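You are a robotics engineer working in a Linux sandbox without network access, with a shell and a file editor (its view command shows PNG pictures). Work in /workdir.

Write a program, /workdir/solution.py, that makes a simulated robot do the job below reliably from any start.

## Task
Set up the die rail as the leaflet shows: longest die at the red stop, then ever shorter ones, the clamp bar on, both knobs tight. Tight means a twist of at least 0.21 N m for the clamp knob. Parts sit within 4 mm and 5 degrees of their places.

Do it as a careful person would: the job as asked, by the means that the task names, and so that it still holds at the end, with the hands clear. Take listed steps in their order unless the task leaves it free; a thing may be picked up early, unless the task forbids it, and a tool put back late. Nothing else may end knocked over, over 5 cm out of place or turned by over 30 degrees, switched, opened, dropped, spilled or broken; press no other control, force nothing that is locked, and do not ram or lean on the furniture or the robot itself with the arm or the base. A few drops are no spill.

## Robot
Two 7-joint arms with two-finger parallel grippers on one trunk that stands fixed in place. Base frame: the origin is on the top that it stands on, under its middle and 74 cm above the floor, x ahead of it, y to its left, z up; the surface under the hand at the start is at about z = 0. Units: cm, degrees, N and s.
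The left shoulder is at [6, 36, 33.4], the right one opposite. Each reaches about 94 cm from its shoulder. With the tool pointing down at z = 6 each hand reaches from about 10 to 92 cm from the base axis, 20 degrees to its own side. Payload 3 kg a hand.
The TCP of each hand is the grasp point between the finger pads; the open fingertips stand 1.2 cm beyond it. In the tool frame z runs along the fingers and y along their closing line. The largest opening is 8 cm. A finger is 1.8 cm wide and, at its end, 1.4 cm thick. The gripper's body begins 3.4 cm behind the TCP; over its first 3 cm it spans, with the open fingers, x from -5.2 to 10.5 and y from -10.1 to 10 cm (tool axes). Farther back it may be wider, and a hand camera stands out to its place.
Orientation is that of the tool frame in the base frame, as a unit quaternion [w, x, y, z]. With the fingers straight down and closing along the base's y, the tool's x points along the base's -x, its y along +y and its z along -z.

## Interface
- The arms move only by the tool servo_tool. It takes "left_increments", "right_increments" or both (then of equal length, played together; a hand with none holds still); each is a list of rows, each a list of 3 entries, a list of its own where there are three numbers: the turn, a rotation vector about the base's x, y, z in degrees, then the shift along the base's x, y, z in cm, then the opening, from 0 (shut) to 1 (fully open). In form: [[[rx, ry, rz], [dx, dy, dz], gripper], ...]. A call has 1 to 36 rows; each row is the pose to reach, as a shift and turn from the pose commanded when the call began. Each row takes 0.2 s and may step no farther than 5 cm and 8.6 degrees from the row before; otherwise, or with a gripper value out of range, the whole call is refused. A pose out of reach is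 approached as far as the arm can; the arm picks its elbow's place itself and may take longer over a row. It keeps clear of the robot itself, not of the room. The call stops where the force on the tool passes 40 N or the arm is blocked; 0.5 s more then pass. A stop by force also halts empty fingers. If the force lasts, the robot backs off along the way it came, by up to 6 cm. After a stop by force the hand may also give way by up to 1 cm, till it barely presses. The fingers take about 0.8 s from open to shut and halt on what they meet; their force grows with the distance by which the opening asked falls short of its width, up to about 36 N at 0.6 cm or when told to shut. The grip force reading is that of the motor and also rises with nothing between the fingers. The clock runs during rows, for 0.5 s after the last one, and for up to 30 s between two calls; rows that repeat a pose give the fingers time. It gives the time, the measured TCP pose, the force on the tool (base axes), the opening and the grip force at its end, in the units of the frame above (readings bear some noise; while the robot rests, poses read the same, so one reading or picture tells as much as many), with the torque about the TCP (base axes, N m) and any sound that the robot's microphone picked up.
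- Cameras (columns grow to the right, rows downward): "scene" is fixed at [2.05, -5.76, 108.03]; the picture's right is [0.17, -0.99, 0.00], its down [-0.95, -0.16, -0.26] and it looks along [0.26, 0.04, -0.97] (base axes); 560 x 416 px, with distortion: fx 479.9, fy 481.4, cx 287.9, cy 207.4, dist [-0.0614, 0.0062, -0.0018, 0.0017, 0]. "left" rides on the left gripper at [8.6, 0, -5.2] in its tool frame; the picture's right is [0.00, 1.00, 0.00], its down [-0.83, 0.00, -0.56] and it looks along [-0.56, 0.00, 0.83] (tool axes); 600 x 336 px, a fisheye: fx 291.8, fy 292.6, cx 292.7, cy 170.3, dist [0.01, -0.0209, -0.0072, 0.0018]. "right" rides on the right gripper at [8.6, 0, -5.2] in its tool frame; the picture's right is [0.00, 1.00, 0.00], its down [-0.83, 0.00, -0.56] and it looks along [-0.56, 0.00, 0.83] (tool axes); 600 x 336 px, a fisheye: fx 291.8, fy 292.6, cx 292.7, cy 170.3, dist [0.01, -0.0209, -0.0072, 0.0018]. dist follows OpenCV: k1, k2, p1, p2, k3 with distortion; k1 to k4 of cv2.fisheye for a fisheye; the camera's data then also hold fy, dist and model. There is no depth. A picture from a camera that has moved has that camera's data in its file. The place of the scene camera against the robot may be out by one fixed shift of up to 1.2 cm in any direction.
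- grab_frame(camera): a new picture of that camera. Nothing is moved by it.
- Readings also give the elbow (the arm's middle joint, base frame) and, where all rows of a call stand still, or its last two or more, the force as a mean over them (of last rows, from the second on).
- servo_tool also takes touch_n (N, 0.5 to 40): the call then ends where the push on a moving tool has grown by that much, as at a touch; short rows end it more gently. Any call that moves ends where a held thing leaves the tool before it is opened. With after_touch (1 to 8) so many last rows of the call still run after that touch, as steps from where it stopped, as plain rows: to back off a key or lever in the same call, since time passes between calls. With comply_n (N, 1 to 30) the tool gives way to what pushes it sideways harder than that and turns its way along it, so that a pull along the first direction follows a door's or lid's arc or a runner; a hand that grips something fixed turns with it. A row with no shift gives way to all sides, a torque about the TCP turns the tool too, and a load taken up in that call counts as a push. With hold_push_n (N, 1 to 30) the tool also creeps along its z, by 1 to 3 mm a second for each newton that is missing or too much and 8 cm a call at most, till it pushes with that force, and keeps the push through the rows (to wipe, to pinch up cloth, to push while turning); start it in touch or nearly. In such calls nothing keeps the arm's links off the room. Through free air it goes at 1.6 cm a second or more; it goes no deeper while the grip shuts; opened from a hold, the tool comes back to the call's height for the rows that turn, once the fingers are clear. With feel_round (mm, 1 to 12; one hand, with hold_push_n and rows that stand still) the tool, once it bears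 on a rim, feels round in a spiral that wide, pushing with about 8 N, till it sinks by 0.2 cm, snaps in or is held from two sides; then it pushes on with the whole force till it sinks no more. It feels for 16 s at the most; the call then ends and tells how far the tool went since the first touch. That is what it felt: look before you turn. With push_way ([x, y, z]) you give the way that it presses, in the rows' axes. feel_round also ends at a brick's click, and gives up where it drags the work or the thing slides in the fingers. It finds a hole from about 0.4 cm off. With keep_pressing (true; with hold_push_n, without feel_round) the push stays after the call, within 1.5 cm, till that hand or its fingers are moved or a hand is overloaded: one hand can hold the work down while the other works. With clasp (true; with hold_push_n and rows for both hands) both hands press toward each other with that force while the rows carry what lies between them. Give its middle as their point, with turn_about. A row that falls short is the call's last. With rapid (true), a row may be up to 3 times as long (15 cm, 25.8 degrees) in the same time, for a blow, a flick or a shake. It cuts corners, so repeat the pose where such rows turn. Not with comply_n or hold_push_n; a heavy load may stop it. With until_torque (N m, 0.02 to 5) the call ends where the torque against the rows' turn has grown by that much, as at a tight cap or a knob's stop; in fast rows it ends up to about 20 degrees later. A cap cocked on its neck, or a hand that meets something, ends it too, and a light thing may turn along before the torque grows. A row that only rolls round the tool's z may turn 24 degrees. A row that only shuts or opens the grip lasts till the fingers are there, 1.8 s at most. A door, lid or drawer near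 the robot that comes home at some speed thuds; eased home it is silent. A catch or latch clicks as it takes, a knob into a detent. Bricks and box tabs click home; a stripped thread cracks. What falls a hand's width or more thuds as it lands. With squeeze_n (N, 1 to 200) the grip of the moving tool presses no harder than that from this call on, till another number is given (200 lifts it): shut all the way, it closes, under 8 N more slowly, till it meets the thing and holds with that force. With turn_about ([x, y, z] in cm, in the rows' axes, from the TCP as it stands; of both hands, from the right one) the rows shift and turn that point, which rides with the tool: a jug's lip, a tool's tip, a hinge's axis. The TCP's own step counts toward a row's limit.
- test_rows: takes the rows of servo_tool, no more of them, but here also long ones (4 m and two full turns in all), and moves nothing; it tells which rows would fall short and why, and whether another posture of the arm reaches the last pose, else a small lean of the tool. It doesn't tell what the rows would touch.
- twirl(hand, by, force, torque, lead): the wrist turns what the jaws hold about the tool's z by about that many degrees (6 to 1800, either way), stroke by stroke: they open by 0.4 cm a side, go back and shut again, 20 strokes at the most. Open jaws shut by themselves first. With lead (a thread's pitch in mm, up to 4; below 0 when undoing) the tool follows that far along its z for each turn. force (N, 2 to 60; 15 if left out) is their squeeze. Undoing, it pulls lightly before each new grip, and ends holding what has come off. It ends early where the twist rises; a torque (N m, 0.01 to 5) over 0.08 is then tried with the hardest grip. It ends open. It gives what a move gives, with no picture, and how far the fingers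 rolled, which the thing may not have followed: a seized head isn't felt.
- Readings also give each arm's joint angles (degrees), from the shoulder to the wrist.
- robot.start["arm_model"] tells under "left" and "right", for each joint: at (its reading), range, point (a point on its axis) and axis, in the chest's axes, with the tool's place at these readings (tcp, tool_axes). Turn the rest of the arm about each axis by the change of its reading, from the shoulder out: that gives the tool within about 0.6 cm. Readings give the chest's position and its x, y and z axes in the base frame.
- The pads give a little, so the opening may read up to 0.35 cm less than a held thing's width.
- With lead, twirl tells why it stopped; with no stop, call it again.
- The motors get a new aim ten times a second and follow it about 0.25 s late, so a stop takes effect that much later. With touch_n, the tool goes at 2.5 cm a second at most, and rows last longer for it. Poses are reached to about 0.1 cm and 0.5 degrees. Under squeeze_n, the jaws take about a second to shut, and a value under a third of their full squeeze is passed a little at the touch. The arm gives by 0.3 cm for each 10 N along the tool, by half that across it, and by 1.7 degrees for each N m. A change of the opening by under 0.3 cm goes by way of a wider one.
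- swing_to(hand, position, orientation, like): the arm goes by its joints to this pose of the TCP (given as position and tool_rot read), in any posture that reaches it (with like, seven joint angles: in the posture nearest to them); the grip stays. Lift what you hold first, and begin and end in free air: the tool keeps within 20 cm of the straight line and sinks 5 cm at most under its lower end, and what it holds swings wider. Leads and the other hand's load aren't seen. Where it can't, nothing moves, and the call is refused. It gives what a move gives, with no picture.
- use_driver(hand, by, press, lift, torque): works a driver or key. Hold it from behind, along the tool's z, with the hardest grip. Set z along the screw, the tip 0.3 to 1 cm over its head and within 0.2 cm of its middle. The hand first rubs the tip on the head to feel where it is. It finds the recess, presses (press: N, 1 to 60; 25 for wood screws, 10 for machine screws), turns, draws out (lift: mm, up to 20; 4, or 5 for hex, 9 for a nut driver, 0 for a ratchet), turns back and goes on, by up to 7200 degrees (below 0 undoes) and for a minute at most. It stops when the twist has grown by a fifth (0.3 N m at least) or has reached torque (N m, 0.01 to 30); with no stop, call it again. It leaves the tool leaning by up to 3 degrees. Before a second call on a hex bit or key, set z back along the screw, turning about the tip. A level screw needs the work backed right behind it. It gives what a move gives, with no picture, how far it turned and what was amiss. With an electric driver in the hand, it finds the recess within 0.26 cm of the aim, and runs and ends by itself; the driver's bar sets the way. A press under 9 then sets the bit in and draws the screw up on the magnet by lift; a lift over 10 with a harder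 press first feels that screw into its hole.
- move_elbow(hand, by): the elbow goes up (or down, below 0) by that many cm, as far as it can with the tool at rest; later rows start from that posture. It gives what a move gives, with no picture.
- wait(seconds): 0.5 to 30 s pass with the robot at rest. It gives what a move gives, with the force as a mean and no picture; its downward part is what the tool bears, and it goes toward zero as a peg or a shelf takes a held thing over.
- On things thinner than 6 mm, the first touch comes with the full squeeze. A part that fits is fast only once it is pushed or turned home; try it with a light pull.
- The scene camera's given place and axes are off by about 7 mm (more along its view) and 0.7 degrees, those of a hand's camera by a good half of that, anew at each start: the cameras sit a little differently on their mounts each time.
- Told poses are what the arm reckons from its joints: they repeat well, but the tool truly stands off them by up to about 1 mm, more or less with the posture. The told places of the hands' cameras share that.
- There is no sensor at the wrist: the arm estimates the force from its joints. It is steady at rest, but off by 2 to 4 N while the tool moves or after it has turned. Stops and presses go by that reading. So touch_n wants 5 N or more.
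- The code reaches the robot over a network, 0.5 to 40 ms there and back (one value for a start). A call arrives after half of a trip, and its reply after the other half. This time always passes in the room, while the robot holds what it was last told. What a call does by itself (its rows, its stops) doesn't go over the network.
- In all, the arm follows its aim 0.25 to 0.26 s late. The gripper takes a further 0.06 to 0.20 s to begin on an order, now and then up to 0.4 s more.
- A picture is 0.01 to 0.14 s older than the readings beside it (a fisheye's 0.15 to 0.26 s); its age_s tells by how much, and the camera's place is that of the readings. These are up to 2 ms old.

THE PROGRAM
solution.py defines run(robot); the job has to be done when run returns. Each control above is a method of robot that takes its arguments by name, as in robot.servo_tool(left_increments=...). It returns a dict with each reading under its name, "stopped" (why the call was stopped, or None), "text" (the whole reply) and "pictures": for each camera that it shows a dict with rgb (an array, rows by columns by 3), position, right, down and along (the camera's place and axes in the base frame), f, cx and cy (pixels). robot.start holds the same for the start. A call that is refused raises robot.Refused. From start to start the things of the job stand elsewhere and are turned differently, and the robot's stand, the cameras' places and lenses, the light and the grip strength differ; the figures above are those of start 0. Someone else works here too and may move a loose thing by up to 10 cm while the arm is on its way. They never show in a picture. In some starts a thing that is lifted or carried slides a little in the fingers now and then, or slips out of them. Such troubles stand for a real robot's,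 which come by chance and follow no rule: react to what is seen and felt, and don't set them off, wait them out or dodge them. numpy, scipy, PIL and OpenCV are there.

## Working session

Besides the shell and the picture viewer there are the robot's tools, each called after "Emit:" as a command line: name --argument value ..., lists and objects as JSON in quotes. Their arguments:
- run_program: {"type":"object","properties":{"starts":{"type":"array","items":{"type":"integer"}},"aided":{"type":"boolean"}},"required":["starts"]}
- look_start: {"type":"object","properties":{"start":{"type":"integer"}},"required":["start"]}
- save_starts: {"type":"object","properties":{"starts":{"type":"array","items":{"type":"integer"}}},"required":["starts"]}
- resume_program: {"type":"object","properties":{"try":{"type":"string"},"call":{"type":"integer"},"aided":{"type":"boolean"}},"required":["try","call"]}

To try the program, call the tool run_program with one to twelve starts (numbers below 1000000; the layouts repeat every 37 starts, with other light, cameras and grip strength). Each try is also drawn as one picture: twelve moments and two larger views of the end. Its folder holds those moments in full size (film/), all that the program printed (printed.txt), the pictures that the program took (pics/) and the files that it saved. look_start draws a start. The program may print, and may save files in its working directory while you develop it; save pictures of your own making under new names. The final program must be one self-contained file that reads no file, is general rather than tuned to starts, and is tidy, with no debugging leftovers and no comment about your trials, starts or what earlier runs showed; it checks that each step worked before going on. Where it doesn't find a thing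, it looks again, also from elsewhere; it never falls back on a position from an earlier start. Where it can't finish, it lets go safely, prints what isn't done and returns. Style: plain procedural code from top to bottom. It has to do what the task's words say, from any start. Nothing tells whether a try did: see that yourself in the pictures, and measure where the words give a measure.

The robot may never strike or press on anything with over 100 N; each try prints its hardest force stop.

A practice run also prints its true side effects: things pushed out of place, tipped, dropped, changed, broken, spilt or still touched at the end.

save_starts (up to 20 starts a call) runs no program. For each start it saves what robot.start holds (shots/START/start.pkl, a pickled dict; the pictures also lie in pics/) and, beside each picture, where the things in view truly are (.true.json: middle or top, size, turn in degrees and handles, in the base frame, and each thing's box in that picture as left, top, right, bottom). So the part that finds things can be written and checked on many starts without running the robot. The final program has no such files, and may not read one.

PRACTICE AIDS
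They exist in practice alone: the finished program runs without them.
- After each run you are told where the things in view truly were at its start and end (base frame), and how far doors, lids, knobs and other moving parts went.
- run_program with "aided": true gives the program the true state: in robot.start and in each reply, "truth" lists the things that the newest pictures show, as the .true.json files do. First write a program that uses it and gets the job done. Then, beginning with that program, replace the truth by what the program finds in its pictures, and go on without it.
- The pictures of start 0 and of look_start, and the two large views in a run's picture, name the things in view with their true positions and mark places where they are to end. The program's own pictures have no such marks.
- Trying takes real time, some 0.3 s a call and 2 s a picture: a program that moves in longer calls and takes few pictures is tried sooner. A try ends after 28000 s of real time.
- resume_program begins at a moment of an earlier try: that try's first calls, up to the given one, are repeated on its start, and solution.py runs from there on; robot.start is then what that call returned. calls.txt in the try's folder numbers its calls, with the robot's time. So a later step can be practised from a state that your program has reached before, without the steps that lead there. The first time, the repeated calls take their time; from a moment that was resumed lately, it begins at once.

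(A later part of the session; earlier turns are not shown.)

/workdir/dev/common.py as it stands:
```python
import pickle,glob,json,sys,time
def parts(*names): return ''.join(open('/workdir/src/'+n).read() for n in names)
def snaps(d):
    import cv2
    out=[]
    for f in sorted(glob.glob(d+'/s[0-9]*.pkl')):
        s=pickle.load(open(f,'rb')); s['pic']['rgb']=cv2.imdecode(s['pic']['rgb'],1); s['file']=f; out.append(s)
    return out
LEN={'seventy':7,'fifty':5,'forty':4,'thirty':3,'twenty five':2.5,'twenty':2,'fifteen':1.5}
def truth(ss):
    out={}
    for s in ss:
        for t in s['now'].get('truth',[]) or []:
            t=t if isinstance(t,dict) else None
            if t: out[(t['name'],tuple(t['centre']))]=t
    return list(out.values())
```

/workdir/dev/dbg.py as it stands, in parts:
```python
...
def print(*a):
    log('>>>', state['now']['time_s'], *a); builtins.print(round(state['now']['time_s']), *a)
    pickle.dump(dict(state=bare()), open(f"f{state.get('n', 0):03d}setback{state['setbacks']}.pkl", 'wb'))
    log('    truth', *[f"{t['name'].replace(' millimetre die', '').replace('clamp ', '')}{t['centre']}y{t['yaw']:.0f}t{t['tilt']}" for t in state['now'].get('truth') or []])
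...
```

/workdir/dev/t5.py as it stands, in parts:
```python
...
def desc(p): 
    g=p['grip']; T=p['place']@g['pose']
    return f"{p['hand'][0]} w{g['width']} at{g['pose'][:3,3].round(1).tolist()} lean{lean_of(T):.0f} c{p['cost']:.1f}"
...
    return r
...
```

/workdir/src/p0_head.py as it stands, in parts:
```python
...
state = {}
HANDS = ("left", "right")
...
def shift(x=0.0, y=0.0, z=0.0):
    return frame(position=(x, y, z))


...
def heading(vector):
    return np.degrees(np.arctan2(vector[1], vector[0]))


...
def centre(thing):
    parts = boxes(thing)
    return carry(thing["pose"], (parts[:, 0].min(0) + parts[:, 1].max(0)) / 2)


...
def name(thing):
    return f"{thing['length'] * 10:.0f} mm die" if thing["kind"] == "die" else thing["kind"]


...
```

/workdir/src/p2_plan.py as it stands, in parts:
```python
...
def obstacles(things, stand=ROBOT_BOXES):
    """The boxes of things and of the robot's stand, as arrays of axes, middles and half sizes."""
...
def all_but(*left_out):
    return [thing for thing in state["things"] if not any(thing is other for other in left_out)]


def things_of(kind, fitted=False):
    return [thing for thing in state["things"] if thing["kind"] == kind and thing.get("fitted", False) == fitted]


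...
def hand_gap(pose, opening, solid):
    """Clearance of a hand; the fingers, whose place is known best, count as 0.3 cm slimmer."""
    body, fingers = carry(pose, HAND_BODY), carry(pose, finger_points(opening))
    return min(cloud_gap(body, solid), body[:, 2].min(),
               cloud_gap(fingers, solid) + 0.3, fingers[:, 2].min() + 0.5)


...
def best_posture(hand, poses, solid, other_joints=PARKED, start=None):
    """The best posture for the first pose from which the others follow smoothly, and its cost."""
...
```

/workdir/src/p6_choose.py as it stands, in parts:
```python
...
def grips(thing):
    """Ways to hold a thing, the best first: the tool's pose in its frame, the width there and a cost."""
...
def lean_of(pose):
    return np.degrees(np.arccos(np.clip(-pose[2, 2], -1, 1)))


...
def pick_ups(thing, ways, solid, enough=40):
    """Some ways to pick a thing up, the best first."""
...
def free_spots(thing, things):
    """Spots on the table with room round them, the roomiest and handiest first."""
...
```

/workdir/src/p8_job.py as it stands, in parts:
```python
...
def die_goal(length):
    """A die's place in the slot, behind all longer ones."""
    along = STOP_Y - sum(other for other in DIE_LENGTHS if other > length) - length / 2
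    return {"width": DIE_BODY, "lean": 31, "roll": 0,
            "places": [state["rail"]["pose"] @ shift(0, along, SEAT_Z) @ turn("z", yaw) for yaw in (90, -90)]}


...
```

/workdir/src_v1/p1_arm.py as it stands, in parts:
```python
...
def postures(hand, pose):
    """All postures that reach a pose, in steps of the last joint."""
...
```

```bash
    for (u,v),a in zip(ce[1:],st[1:,4]):
        r=np.array(P['right'])*(u-P['cx'])/P['f']+np.array(P['down'])*(v-P['cy'])/P['f']+P['along']; p=P['position']+r*(4.3-P['position'][2])/r[2]
        if a>15 and 20<p[0]<37.5: out.append(p[:2]-(0.7,13.5))
    p=max(out,key=lambda p:p[1]); return (29 if p[0]<31 else 34, round(p[1]))
def desc(p): 
    g=p['grip']; T=p['place']@g['pose']
    return f"{p['hand'][0]} w{g['width']} at{g['pose'][:3,3].round(1).tolist()} lean{lean_of(T):.0f} c{p['cost']:.1f}"
out=[]
def note(tag,*a):
    if tag=='plan':
        th,pick,put,last=a
        if not last or pick['cost']+put['cost']+pick['grip']['cost']>9: out.append(f"{name(th)}@{centre(th)[:2].round().tolist()}: {desc(pick)} -> {'goal' if last else put['place'][:2,3].round().tolist()} lean{lean_of(put['place']@put['grip']['pose']):.0f} c{put['cost']:.1f}")
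def pick_up(t,p): pass
def put_down(t,p): t['pose']=p['place']
def fit_die(d):
    try: put_down(d,fetch(d,die_goal(d['length'])))
    except Setback as e: out.append(f'FAIL {e} {centre(d).round()}'); d['pose']=die_goal(d['length'])['places'][0]
    d['fitted']=True
def check_row(): pass
def fit_bar(b):
    try: fetch(b,bar_goal())
    except Setback as e: out.append(f'FAIL {e} {centre(b).round()}')
    b.update(pose=state['rail']['pose']@shift(STUD_X,0,RIB_TOP),fitted=True)
def start_knob(k,side):
    try: fetch(k,knob_goal(side))
    except Setback as e: out.append(f'FAIL {e} {centre(k).round()}')
    k.update(pose=knob_goal(side)['places'][0],fitted=True,side=side,tight=True)
def setup(s,flip=0):
    r=rail_of(s); rail=standing('rail',(*r,0)); K=world(s,flip)
    state.update(rail=rail,things=[rail]+K,random=np.random.default_rng(0),setbacks=0,table=np.minimum(np.minimum(72-GRID[...,0],GRID[...,0]-5),66-np.abs(GRID[...,1]-r[1])))
    if not things_of('bar'): state['things'].append(standing('bar',(19,r[1],0)))
    while len(things_of('knob'))<2: state['things'].append(standing('knob',(43,r[1]+len(things_of('knob'))*8,0)))
    return r
if __name__=='__main__':
  for s in eval(sys.argv[1]):
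    r=setup(s,int(sys.argv[2]) if len(sys.argv)>2 else 0); t0=time.time(); out.clear(); work()
    print(s,r,f'{time.time()-t0:.0f}s'); [print('    ',o) for o in out]; sys.stdout.flush()
E
cd /workdir; ./build.sh; cd dev; (OMP_NUM_THREADS=1 timeout 550 python3 t5.py "range(0,37,2)" > /tmp/a.txt 2>&1 & OMP_NUM_THREADS=1 timeout 550 python3 t5.py "range(1,37,2)" > /tmp/b.txt 2>&1; wait); cat /tmp/a.txt /tmp/b.txt | grep -v '^ *[0-9]* mm die.*lean[0-9]* c[0-3]\.[0-9] -> \[.*c[0-3]\.[0-9]$' | awk '/^[0-9]/{printf "\n%s",$0;next}{printf " |%s",$0}' | tr -s ' '
```

```text
0 (34, -1) 16s | bar@[15.0, -2.0]: l w3.0 at[0.0, 7.6, 1.5] lean10 c2.7 -> goal lean10 c0.8
2 (34, -1) 11s | bar@[23.0, -5.0]: l w3.0 at[-0.0, 0.0, 1.4] lean0 c2.2 -> [18.0, -6.0] lean0 c2.3
4 (34, 0) 15s
6 (34, 4) 11s
8 (29, 4) 10s | bar@[12.0, 2.0]: r w3.0 at[-0.0, -9.0, 1.4] lean0 c3.7 -> goal lean0 c0.8
10 (34, 1) 10s
12 (34, 0) 11s
14 (34, 9) 12s | 20 mm die@[35.0, 64.0]: l w1.6 at[-0.8, 0.0, 4.0] lean30 c5.0 -> [50.0, 54.0] lean60 c0.0
16 (34, 2) 11s | bar@[15.0, -4.0]: l w3.0 at[0.0, 7.6, 1.5] lean10 c2.8 -> goal lean10 c0.8
18 (34, -1) 22s | FAIL no way to take hold of the bar [25. 8. 0.]
20 (34, -2) 15s | FAIL no way to take hold of the 30 mm die [ 22. -36. 1.]
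22 (29, -3) 22s | 20 mm die@[43.0, 52.0]: l w2.0 at[0.0, 0.8, 4.6] lean32 c7.0 -> [50.0, 54.0] lean70 c0.0 | bar@[17.0, -4.0]: l w3.0 at[-0.0, -6.1, 1.5] lean10 c2.7 -> goal lean10 c0.9
24 (34, -4) 8s | 30 mm die@[22.0, -46.0]: r w1.6 at[-0.7, 0.0, 4.2] lean30 c7.4 -> goal lean30 c3.9
26 (34, -21) 357s | 50 mm die@[17.0, -47.0]: r w1.6 at[-1.6, 0.0, 4.2] lean30 c11.1 -> goal lean30 c5.7 | 20 mm die@[25.0, 24.0]: l w1.6 at[-0.5, -0.0, 4.2] lean10 c8.9 -> goal lean10 c1.7 | FAIL no way to take hold of the 15 mm die [ 43. -63. 3.]
28 (34, 0) 10s
1 (34, 0) 14s
3 (34, 2) 24s | FAIL no way to take hold of the bar [26. -4. 0.]
5 (34, -21) 352s | bar@[24.0, -18.0]: l w3.0 at[-0.0, 0.0, 1.4] lean0 c2.2 -> [18.0, -14.0] lean0 c2.2 | FAIL no way to take hold of the 15 mm die [ 19. -53. 3.]
7 (34, 2) 10s
9 (34, 5) 9s | bar@[24.0, 9.0]: r w3.0 at[-0.0, -0.1, 1.5] lean10 c2.4 -> [18.0, 6.0] lean10 c2.2
11 (34, 0) 18s | 20 mm die@[23.0, 39.0]: l w1.6 at[0.7, 0.0, 4.2] lean30 c6.6 -> goal lean30 c2.5
13 (34, 10) 13s | 70 mm die@[33.0, 44.0]: l w7.0 at[0.0, 0.3, 3.8] lean2 c8.6 -> [35.0, 66.0] lean2 c2.3
15 (34, -4) 15s | 50 mm die@[24.0, -33.0]: l w5.0 at[0.0, 0.8, 3.9] lean12 c6.0 -> [51.0, -36.0] lean12 c1.0 | 50 mm die@[50.0, -34.0]: r w5.0 at[0.0, 0.8, 4.6] lean32 c4.1 -> [50.0, -34.0] lean70 c0.1 | bar@[15.0, -7.0]: l w3.0 at[-0.0, -4.6, 1.5] lean10 c2.8 -> goal lean10 c0.8
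17 (34, 4) 8s | 70 mm die@[40.0, 35.0]: l w7.0 at[0.0, 0.8, 4.6] lean32 c7.5 -> [50.0, 42.0] lean70 c0.0
19 (34, -19) 42s
21 (34, 1) 8s
23 (34, 0) 27s | 20 mm die@[19.0, 38.0]: r w1.6 at[-0.7, 0.0, 4.2] lean30 c2.3 -> goal lean30 c6.0 | FAIL no way to take hold of the bar [26. 1. 0.]
25 (34, -5) 10s
```

```bash
cd /workdir/dev; cat > t12.py <<'E'
from t5 import *
import t5
for s in (26,5):
    setup(s); print(s,[(name(t),centre(t).round().tolist(),round(heading(t['pose'][:,0]))) for t in state['things'] if t['kind']!='die' or t['length']==1.5])
    for d in things_of('die'):
        if d['length']>1.5: d.update(pose=die_goal(d['length'])['places'][0],fitted=True)
    d=things_of('die')[0]; g=die_goal(1.5); solid=obstacles(all_but(d)); n=0
    for grip in [x for x in grips(d) if x['width']==1.6 and lean_of(x['pose'])<31]:
        for pl in g['places']:
            pose=pl@grip['pose']; gap=min(hand_gap(pose,2.6,solid),hand_gap(pose,1.6,solid))
            if gap>0.55 and n<8: n+=1; print('  ',grip['pose'][:3,3].round(1),round(lean_of(pose)),round(gap,2),[(len(postures(h,pose)),round(best_posture(h,[shift(z=9.2)@pose,pose],solid)[1],1)) for h in HANDS])
for s in (18,3):
    setup(s); b=things_of('bar')[0]; solid=obstacles(all_but(b)); P=pick_ups(b,grips(b),solid,8); print(s,centre(b),[desc(p) for p in P[:3]],[x[:2].tolist() for x in free_spots(b,all_but(b))[:25]])
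    print([(name(t),centre(t).round().tolist()) for t in state['things']])
E
python3 t12.py
```

```text
26 [('rail', [33.0, -21.0, 3.0], 0), ('15 mm die', [43.0, -63.0, 3.0], -46), ('bar', [21.0, -26.0, 0.0], -7), ('knob', [42.0, -17.0, 1.0], -97), ('knob', [40.0, -23.0, 1.0], -118), ('leaflet', [64.0, -16.0, 13.0], -1)]
   [0.6 0.  4.2] 0 0.7 [(31, np.float64(0.2)), (89, inf)]
   [-0.6  0.   4.2] 0 0.7 [(17, np.float64(0.3)), (93, inf)]
   [ 0.6 -0.   4.2] 0 0.7 [(17, np.float64(0.3)), (93, inf)]
   [-0.6 -0.   4.2] 0 0.7 [(31, np.float64(0.2)), (89, inf)]
   [0.5 0.  4.2] 10 0.56 [(36, np.float64(0.1)), (80, inf)]
   [-0.6  0.   4.2] 10 0.56 [(14, np.float64(0.4)), (72, inf)]
   [ 0.6 -0.   4.2] 10 0.56 [(14, np.float64(0.4)), (72, inf)]
   [-0.5 -0.   4.2] 10 0.56 [(36, np.float64(0.1)), (80, inf)]
5 [('rail', [33.0, -21.0, 3.0], 0), ('15 mm die', [19.0, -53.0, 3.0], 148), ('bar', [24.0, -18.0, 0.0], 8), ('knob', [41.0, -16.0, 1.0], 66), ('knob', [42.0, -25.0, 1.0], 11), ('holder', [44.0, -55.0, 1.0], 29), ('leaflet', [64.0, -12.0, 13.0], -5)]
   [0.6 0.  4.2] 0 0.7 [(31, np.float64(0.2)), (89, inf)]
   [-0.6  0.   4.2] 0 0.7 [(17, np.float64(0.3)), (93, inf)]
   [ 0.6 -0.   4.2] 0 0.7 [(17, np.float64(0.3)), (93, inf)]
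   [-0.6 -0.   4.2] 0 0.7 [(31, np.float64(0.2)), (89, inf)]
   [0.5 0.  4.2] 10 0.56 [(36, np.float64(0.1)), (80, inf)]
   [-0.6  0.   4.2] 10 0.56 [(14, np.float64(0.4)), (72, inf)]
   [ 0.6 -0.   4.2] 10 0.56 [(14, np.float64(0.4)), (72, inf)]
   [-0.5 -0.   4.2] 10 0.56 [(36, np.float64(0.1)), (80, inf)]
18 [25.4  7.5  0.5] [] [[18.0, 6.0], [18.0, 10.0], [18.0, 2.0], [18.0, -2.0], [14.0, 10.0], [18.0, -6.0], [14.0, 6.0], [22.0, 6.0], [14.0, -10.0], [22.0, 2.0], [14.0, -6.0], [14.0, -14.0], [22.0, 10.0], [14.0, 2.0], [14.0, -2.0], [22.0, -2.0], [50.0, 38.0], [22.0, -6.0], [50.0, 42.0], [18.0, 14.0], [18.0, -10.0], [46.0, 18.0], [54.0, 38.0], [50.0, 46.0], [50.0, 34.0]]
[('rail', [33.0, -1.0, 3.0]), ('70 mm die', [18.0, 24.0, 3.0]), ('50 mm die', [43.0, -16.0, 3.0]), ('40 mm die', [26.0, 33.0, 3.0]), ('30 mm die', [47.0, -41.0, 3.0]), ('25 mm die', [27.0, -14.0, 3.0]), ('20 mm die', [27.0, 55.0, 3.0]), ('15 mm die', [25.0, -29.0, 3.0]), ('bar', [25.0, 8.0, 0.0]), ('knob', [41.0, 7.0, 1.0]), ('knob', [46.0, -4.0, 1.0]), ('leaflet', [62.0, 5.0, 13.0]), ('holder', [35.0, 34.0, 1.0]), ('holder', [35.0, -34.0, 1.0])]
3 [26.  -4.1  0.5] [] [[18.0, -6.0], [18.0, -2.0], [18.0, -10.0], [14.0, -10.0], [18.0, -14.0], [14.0, -14.0], [14.0, -6.0], [22.0, -6.0], [22.0, -2.0], [14.0, -2.0], [22.0, 2.0], [22.0, -10.0], [18.0, 2.0], [14.0, -18.0], [18.0, -18.0], [50.0, 38.0], [14.0, 2.0], [22.0, 6.0], [54.0, 34.0], [50.0, 42.0], [50.0, 34.0], [22.0, -14.0], [46.0, -54.0], [54.0, 38.0], [50.0, 46.0]]
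[('rail', [33.0, 2.0, 3.0]), ('70 mm die', [43.0, 23.0, 3.0]), ('50 mm die', [44.0, -28.0, 3.0]), ('40 mm die', [16.0, 11.0, 3.0]), ('30 mm die', [22.0, -31.0, 3.0]), ('25 mm die', [50.0, -14.0, 3.0]), ('20 mm die', [26.0, 32.0, 3.0]), ('15 mm die', [53.0, -39.0, 3.0]), ('bar', [26.0, -4.0, 0.0]), ('knob', [50.0, 9.0, 1.0]), ('knob', [43.0, -7.0, 1.0]), ('leaflet', [64.0, -5.0, 13.0]), ('holder', [35.0, -34.0, 1.0]), ('holder', [35.0, 34.0, 1.0])]
```

```bash
cd /workdir && ls && wc -l src/*.py dev/*.py && cat build.sh && cat src/p0_head.py src/p1_arm.py
```

```text
__pycache__
build.sh
dev
pics
runs
shots
solution.py
src
src_v1
start0
   148 src/p0_head.py
    92 src/p1_arm.py
   235 src/p2_plan.py
   330 src/p3_see.py
   303 src/p4_find.py
   174 src/p5_look.py
   167 src/p6_choose.py
   160 src/p7_carry.py
   282 src/p8_job.py
    23 dev/b1.py
    34 dev/b2.py
    55 dev/b3.py
    16 dev/common.py
    63 dev/dbg.py
    28 dev/e3.py
     8 dev/e4.py
     4 dev/ed.py
    42 dev/kin.py
    35 dev/lib0.py
    95 dev/lib1.py
   110 dev/meas.py
    30 dev/meas2.py
    16 dev/meas3.py
    14 dev/mont.py
    12 dev/res.py
    13 dev/t1.py
     9 dev/t10.py
    27 dev/t11.py
    14 dev/t12.py
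     8 dev/t2.py
    10 dev/t3.py
    35 dev/t4.py
    60 dev/t5.py
    14 dev/t6.py
    13 dev/t7.py
    17 dev/t8.py
    11 dev/t9.py
    17 dev/tab.py
    32 dev/vis0.py
  2756 total
#!/bin/bash
cd /workdir; cat src/p[0-9]*.py dev/dbg.py $@ > solution.py; python3 -m py_compile solution.py
"""Set up the die rail: seven dies from the red stop on, the clamp bar, two tight knobs.

Lengths are in cm and angles in degrees. A pose is a 4 x 4 matrix in the base frame.
"""
import itertools

import cv2
import numpy as np
from numpy.linalg import inv, norm
from scipy.ndimage import gaussian_filter1d, map_coordinates
from scipy.spatial import cKDTree
from scipy.spatial.transform import Rotation


class Setback(Exception):
    """A step did not work out; it is tried again from a new look."""


# What is known of the robot and the table; run() fills it in.
state = {}
HANDS = ("left", "right")
OTHER = {"left": "right", "right": "left"}


# ---------------------------------------------------------------- poses

def frame(rotation=None, position=(0, 0, 0)):
    pose = np.eye(4)
    if rotation is not None:
        pose[:3, :3] = rotation
    pose[:3, 3] = position
    return pose


def shift(x=0.0, y=0.0, z=0.0):
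    return frame(position=(x, y, z))


def spin(axis, angle):
    """Rotation matrices about the axis 0, 1 or 2, for one angle or many."""
    angle = np.radians(angle)
    i, j = (axis + 1) % 3, (axis + 2) % 3
    rotation = np.zeros(np.shape(angle) + (3, 3))
    rotation[..., axis, axis] = 1
    rotation[..., i, i] = rotation[..., j, j] = np.cos(angle)
    rotation[..., j, i] = np.sin(angle)
    rotation[..., i, j] = -np.sin(angle)
    return rotation


def turn(axis, angle):
    return frame(spin("xyz".index(axis), angle))


def nudge(six):
    """The pose made of a shift and a rotation vector."""
    return frame(Rotation.from_rotvec(six[3:], degrees=True).as_matrix(), six[:3])


def rotation_vector(rotation):
    return Rotation.from_matrix(rotation[:3, :3]).as_rotvec(degrees=True)


def carry(pose, points):
    return np.asarray(points, float) @ pose[:3, :3].T + pose[:3, 3]


def heading(vector):
    return np.degrees(np.arctan2(vector[1], vector[0]))


def wrap(angle, period=360):
    return (angle + period / 2) % period - period / 2


DOWN = turn("y", 180)


# ---------------------------------------------------------------- shapes, as boxes (low corner, high corner)

DIE_LENGTHS = (7.0, 5.0, 4.0, 3.0, 2.5, 2.0, 1.5)
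DIE_HEIGHT, DIE_BODY, TANG_HEIGHT = 5.2, 1.6, 1.2
RAIL_TOP, STOP_Y, STOP_TOP, RIB_TOP = 3.0, 12.66, 4.36, 3.8
STUD_X, STUD_Y, STUD_TOP = -2.4, 16.5, 5.6
SEAT_Z = RAIL_TOP - TANG_HEIGHT
BAR_WIDTH, BAR_THICKNESS = 3.0, 1.0
KNOB_HEIGHT, KNOB_WIDTH, KNOB_CAP, KNOB_BOSS = 2.4, 3.1, 0.9, 0.85
LEAFLET_LEAN = 30
CORNERS = np.array(list(itertools.product((0, 1), repeat=3)), bool)

# The rail's y runs along the slot towards the red stop. A die's x runs along its length, from
# the middle of its foot. The leaflet's y runs along the lower edge of its sheet.
BOXES = {
    "rail": [((-4.45, -19, 0), (-0.65, 19, RAIL_TOP)), ((0.65, -19, 0), (2.24, 19, RAIL_TOP)),
             ((-0.65, STOP_Y, RAIL_TOP), (2.04, 14.3, STOP_TOP)),
             ((-0.65, -14.3, RAIL_TOP), (2.04, -STOP_Y, STOP_TOP)),
             ((-3.82, -18, RAIL_TOP), (-3.24, 18, RIB_TOP)), ((-4.45, -19, 0), (2.24, 19, 1.6)),
             ((-2.75, 16.15, RAIL_TOP), (-2.05, 16.85, STUD_TOP)),
             ((-2.75, -16.85, RAIL_TOP), (-2.05, -16.15, STUD_TOP))],
    "holder": [((-2.5, -11.5, 0), (-0.7, 11.5, 2.2)), ((0.7, -11.5, 0), (2.5, 11.5, 2.2)),
               ((-2.5, -11.5, 0), (2.5, 11.5, 0.8))],
    "bar": [((-1.5, -18, 0), (1.5, 18, BAR_THICKNESS))],
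    "knob": [((-x * radius, -y * radius, low), (x * radius, y * radius, high))
             for radius, low, high in ((1.58, 1.15, KNOB_HEIGHT), (KNOB_BOSS, 0, 1.15))
             for x, y in ((0.7, 0.7), (0.92, 0.38), (0.38, 0.92))],
    "leaflet": [((0, -21, 0), (0.4, 21, 30.6))],
}


def boxes(thing):
    if thing["kind"] != "die":
        return np.array(BOXES[thing["kind"]], float)
    half = thing["length"] / 2
    return np.array([((-half, -0.64, 0), (half, 0.64, TANG_HEIGHT + 0.1)),
                     ((-half, -1.5, TANG_HEIGHT), (half, 1.5, 2.0)),
                     ((-half, -0.8, 1.9), (half, 0.8, DIE_HEIGHT))])


def box_corners(thing):
    parts = boxes(thing)
    return np.where(CORNERS, parts[:, 1:], parts[:, :1])


def centre(thing):
    parts = boxes(thing)
    return carry(thing["pose"], (parts[:, 0].min(0) + parts[:, 1].max(0)) / 2)


def lowest(thing):
    return carry(thing["pose"], box_corners(thing))[..., 2].min()


def upright(thing):
    return thing["pose"][2, 2] > 0.9


def name(thing):
    return f"{thing['length'] * 10:.0f} mm die" if thing["kind"] == "die" else thing["kind"]


def box_surface(box_list, spacing):
    """Points spread over the faces of boxes."""
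    points = []
    for low, high in box_list:
        axes = [np.linspace(a, b, int(np.ceil((b - a) / spacing)) + 1) for a, b in zip(low, high)]
        grid = np.stack(np.meshgrid(*axes), -1).reshape(-1, 3)
        points.append(grid[(np.isclose(grid, low) | np.isclose(grid, high)).any(1)])
    return np.concatenate(points)


# ---------------------------------------------------------------- the arms' kinematics and outline

SHOULDER = {"left": np.array([6, 36, 33.4]), "right": np.array([6, -36, 33.4])}
JOINT_SIGN = {"left": np.array([-1, 1, -1, -1, -1, -1, -1]), "right": np.array([1, 1, 1, -1, 1, -1, 1])}
JOINT_ZERO = np.array([0, 0, 0, 0, 0, 180, 0])
JOINT_LOW = np.array([-164, -99, -164, 6, -164, -33, -209.0])
JOINT_HIGH = np.array([164, 99, 164, 174, 164, 179, 119.0])
LINK_TWIST = [spin(0, angle) for angle in (0, -90, 90, 90, -90, 90, 90)]
LINK_OFFSET = np.array([[0, 0, 0], [0, 0, 0], [0, -31.6, 0], [8.25, 0, 0], [-8.25, 38.4, 0],
                        [0, 0, 0], [8.8, 0, 0]])
TOOL_LENGTH = 20.7
PARKED = np.array([-15, -28, 0, 105, 0, 100, -15.0])

# Balls that cover an arm: link (7 is the tool), middle, radius.
BALLS = np.array([
    (0, 0, 0, -29, 7.8), (0, 0, 0, -23, 6.6), (0, 0, 0, -17, 6), (0, 0, 0, -11, 6.2),
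    (0, 0, 3, -5, 6), (0, 0, -3, -5, 6), (0, 0, 7.3, 0, 5.8), (0, 0, -7.3, 0, 5.8),
    (1, 0, -7, 3, 6), (1, 0, -7, -3, 6), (1, 0, -13, 0, 6), (1, 0, -19, 0, 5.8),
    (2, 0, 0, -9, 6), (2, 3, 0, -4, 6), (3, 0, 0, 6, 5.5), (3, 0, 0, -6, 5.5),
    (3, -4, 4, 0, 6), (3, -8.25, 10, 0, 5.7), (4, 0, 0, -22, 5.5), (4, 0, 4, -17, 4.5),
    (4, 0, 8, -12, 3.2), (4, 0, 9, -6.5, 3.2), (4, 0, 8, 0, 4.8), (4, 0, 3, 0, 5),
    (5, 0, 0, 0, 5.2), (5, 4.5, 0, 0, 5.2), (5, 8.8, 3.8, 0, 4.7), (5, 8.8, -1.5, 0, 4.7),
    (7, 0, 0, -14.2, 4.7), (7, 0, 6.8, -12.3, 2.6), (7, 0, -6.8, -12.3, 2.6),
    (7, 0, 7.6, -5.6, 3), (7, 0, -7.6, -5.6, 3), (7, 0, 7.6, -8.6, 3), (7, 0, -7.6, -8.6, 3),
    (7, 0, 2.6, -6.6, 3.6), (7, 0, -2.6, -6.6, 3.6), (7, 9, 0, -6.5, 2.3), (7, -4, 0, -6.1, 2.5),
    (7, 0, 3.5, -1, 2.6), (7, 0, -3.5, -1, 2.6)])
BALL_LINK, BALL_RADIUS = BALLS[:, 0].astype(int), BALLS[:, 4]
ARM_BALLS = np.arange(8, 31)
LOWER_BALLS, WRIST_BALLS = np.arange(12), np.arange(20, len(BALLS))
HAND_BODY = np.concatenate([
    box_surface([((-2, -10.1, -10.5), (2, 10.1, -3.3)), ((-5.2, -1.7, -7.8), (-2, 1.7, -4.4))], 1.4),
    carry(shift(9, 0, -6.5) @ turn("y", -34), box_surface([((-1.4, -1.6, -1.1), (1.4, 1.6, 1.1))], 1.2)),
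    np.linspace((3, 0, -9.2), (8, 0, -7.2), 5)])
FINGER_BOXES = [((-0.9, 0, -0.6), (0.9, 1.4, 1.2)), ((-1, 0.8, -1.5), (1, 2, -0.6)),
                ((-1.05, 1.1, -3.3), (1.05, 2.6, -1.5))]
FINGER = box_surface(FINGER_BOXES, 0.65)


def link_frames(hand, joints):
    """Places and rotations of the seven links and the tool, for one posture or many."""
    angles = np.asarray(joints) * JOINT_SIGN[hand] + JOINT_ZERO
    rotation = np.broadcast_to(np.eye(3), angles.shape[:-1] + (3, 3))
    place, places, rotations = SHOULDER[hand], [], []
    for i in range(7):
        place = place + rotation @ LINK_OFFSET[i]
        rotation = rotation @ LINK_TWIST[i] @ spin(2, angles[..., i])
        places.append(place)
        rotations.append(rotation)
    places.append(place + rotation[..., 2] * TOOL_LENGTH)
    rotations.append(rotation @ spin(2, 180))
    return np.stack(places, -2), np.stack(rotations, -3)


def tool_pose(hand, joints):
    places, rotations = link_frames(hand, joints)
    return frame(rotations[-1], places[-1])


def postures(hand, pose):
    """All postures that reach a pose, in steps of the last joint."""
    last = np.arange(JOINT_LOW[6] + 1, JOINT_HIGH[6], 3.0) * JOINT_SIGN[hand][6]
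    wrist_axes = pose[:3, :3] @ spin(2, 180 - last) @ LINK_TWIST[6].T
    wrist = pose[:3, 3] - TOOL_LENGTH * pose[:3, 2] - LINK_OFFSET[6, 0] * wrist_axes[:, :, 0]
    back = np.einsum("nji,nj->ni", wrist_axes, SHOULDER[hand] - wrist)
    upper, fore = LINK_OFFSET[2] - LINK_OFFSET[3], LINK_OFFSET[4]
    with np.errstate(invalid="ignore"):
        bend = np.arccos((upper @ upper + fore @ fore - (back ** 2).sum(1)) / (2 * norm(upper) * norm(fore)))
        fourth = np.degrees(bend) + heading(upper) - heading(fore)
        span = spin(2, -fourth) @ upper - fore
        roll = np.degrees(np.arcsin(back[:, 2] / span[:, 0]))
    found = []
    for fifth in (roll, 180 - roll):
        sixth = heading((span[:, 0] * np.cos(np.radians(fifth)), span[:, 1])) - heading(back.T)
        chain = (LINK_TWIST[3] @ spin(2, fourth) @ LINK_TWIST[4] @ spin(2, fifth)
                 @ LINK_TWIST[5] @ spin(2, sixth))
        axes = wrist_axes @ np.swapaxes(chain, 1, 2)
        for side in (1, -1):
            first = heading(side * axes[:, :2, 2].T)
            second = side * np.degrees(np.arccos(np.clip(axes[:, 2, 2], -1, 1)))
            third = heading((-side * axes[:, 2, 0], side * axes[:, 2, 1]))
            found.append(np.stack([first, second, third, fourth, fifth, sixth, last], 1))
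    middle = (JOINT_LOW + JOINT_HIGH) / 2
    joints = wrap((np.concatenate(found) - JOINT_ZERO) * JOINT_SIGN[hand] - middle) + middle
    return joints[((joints > JOINT_LOW + 2) & (joints < JOINT_HIGH - 2)).all(1)]


def ball_places(hand, joints):
    places, rotations = link_frames(hand, joints)
    middles = BALLS[:, 1:4] * np.where((BALL_LINK == 4)[:, None] & (hand == "left"), (1, -1, 1), 1)
    return places[..., BALL_LINK, :] + np.einsum("...nij,nj->...ni", rotations[..., BALL_LINK, :, :], middles)
```

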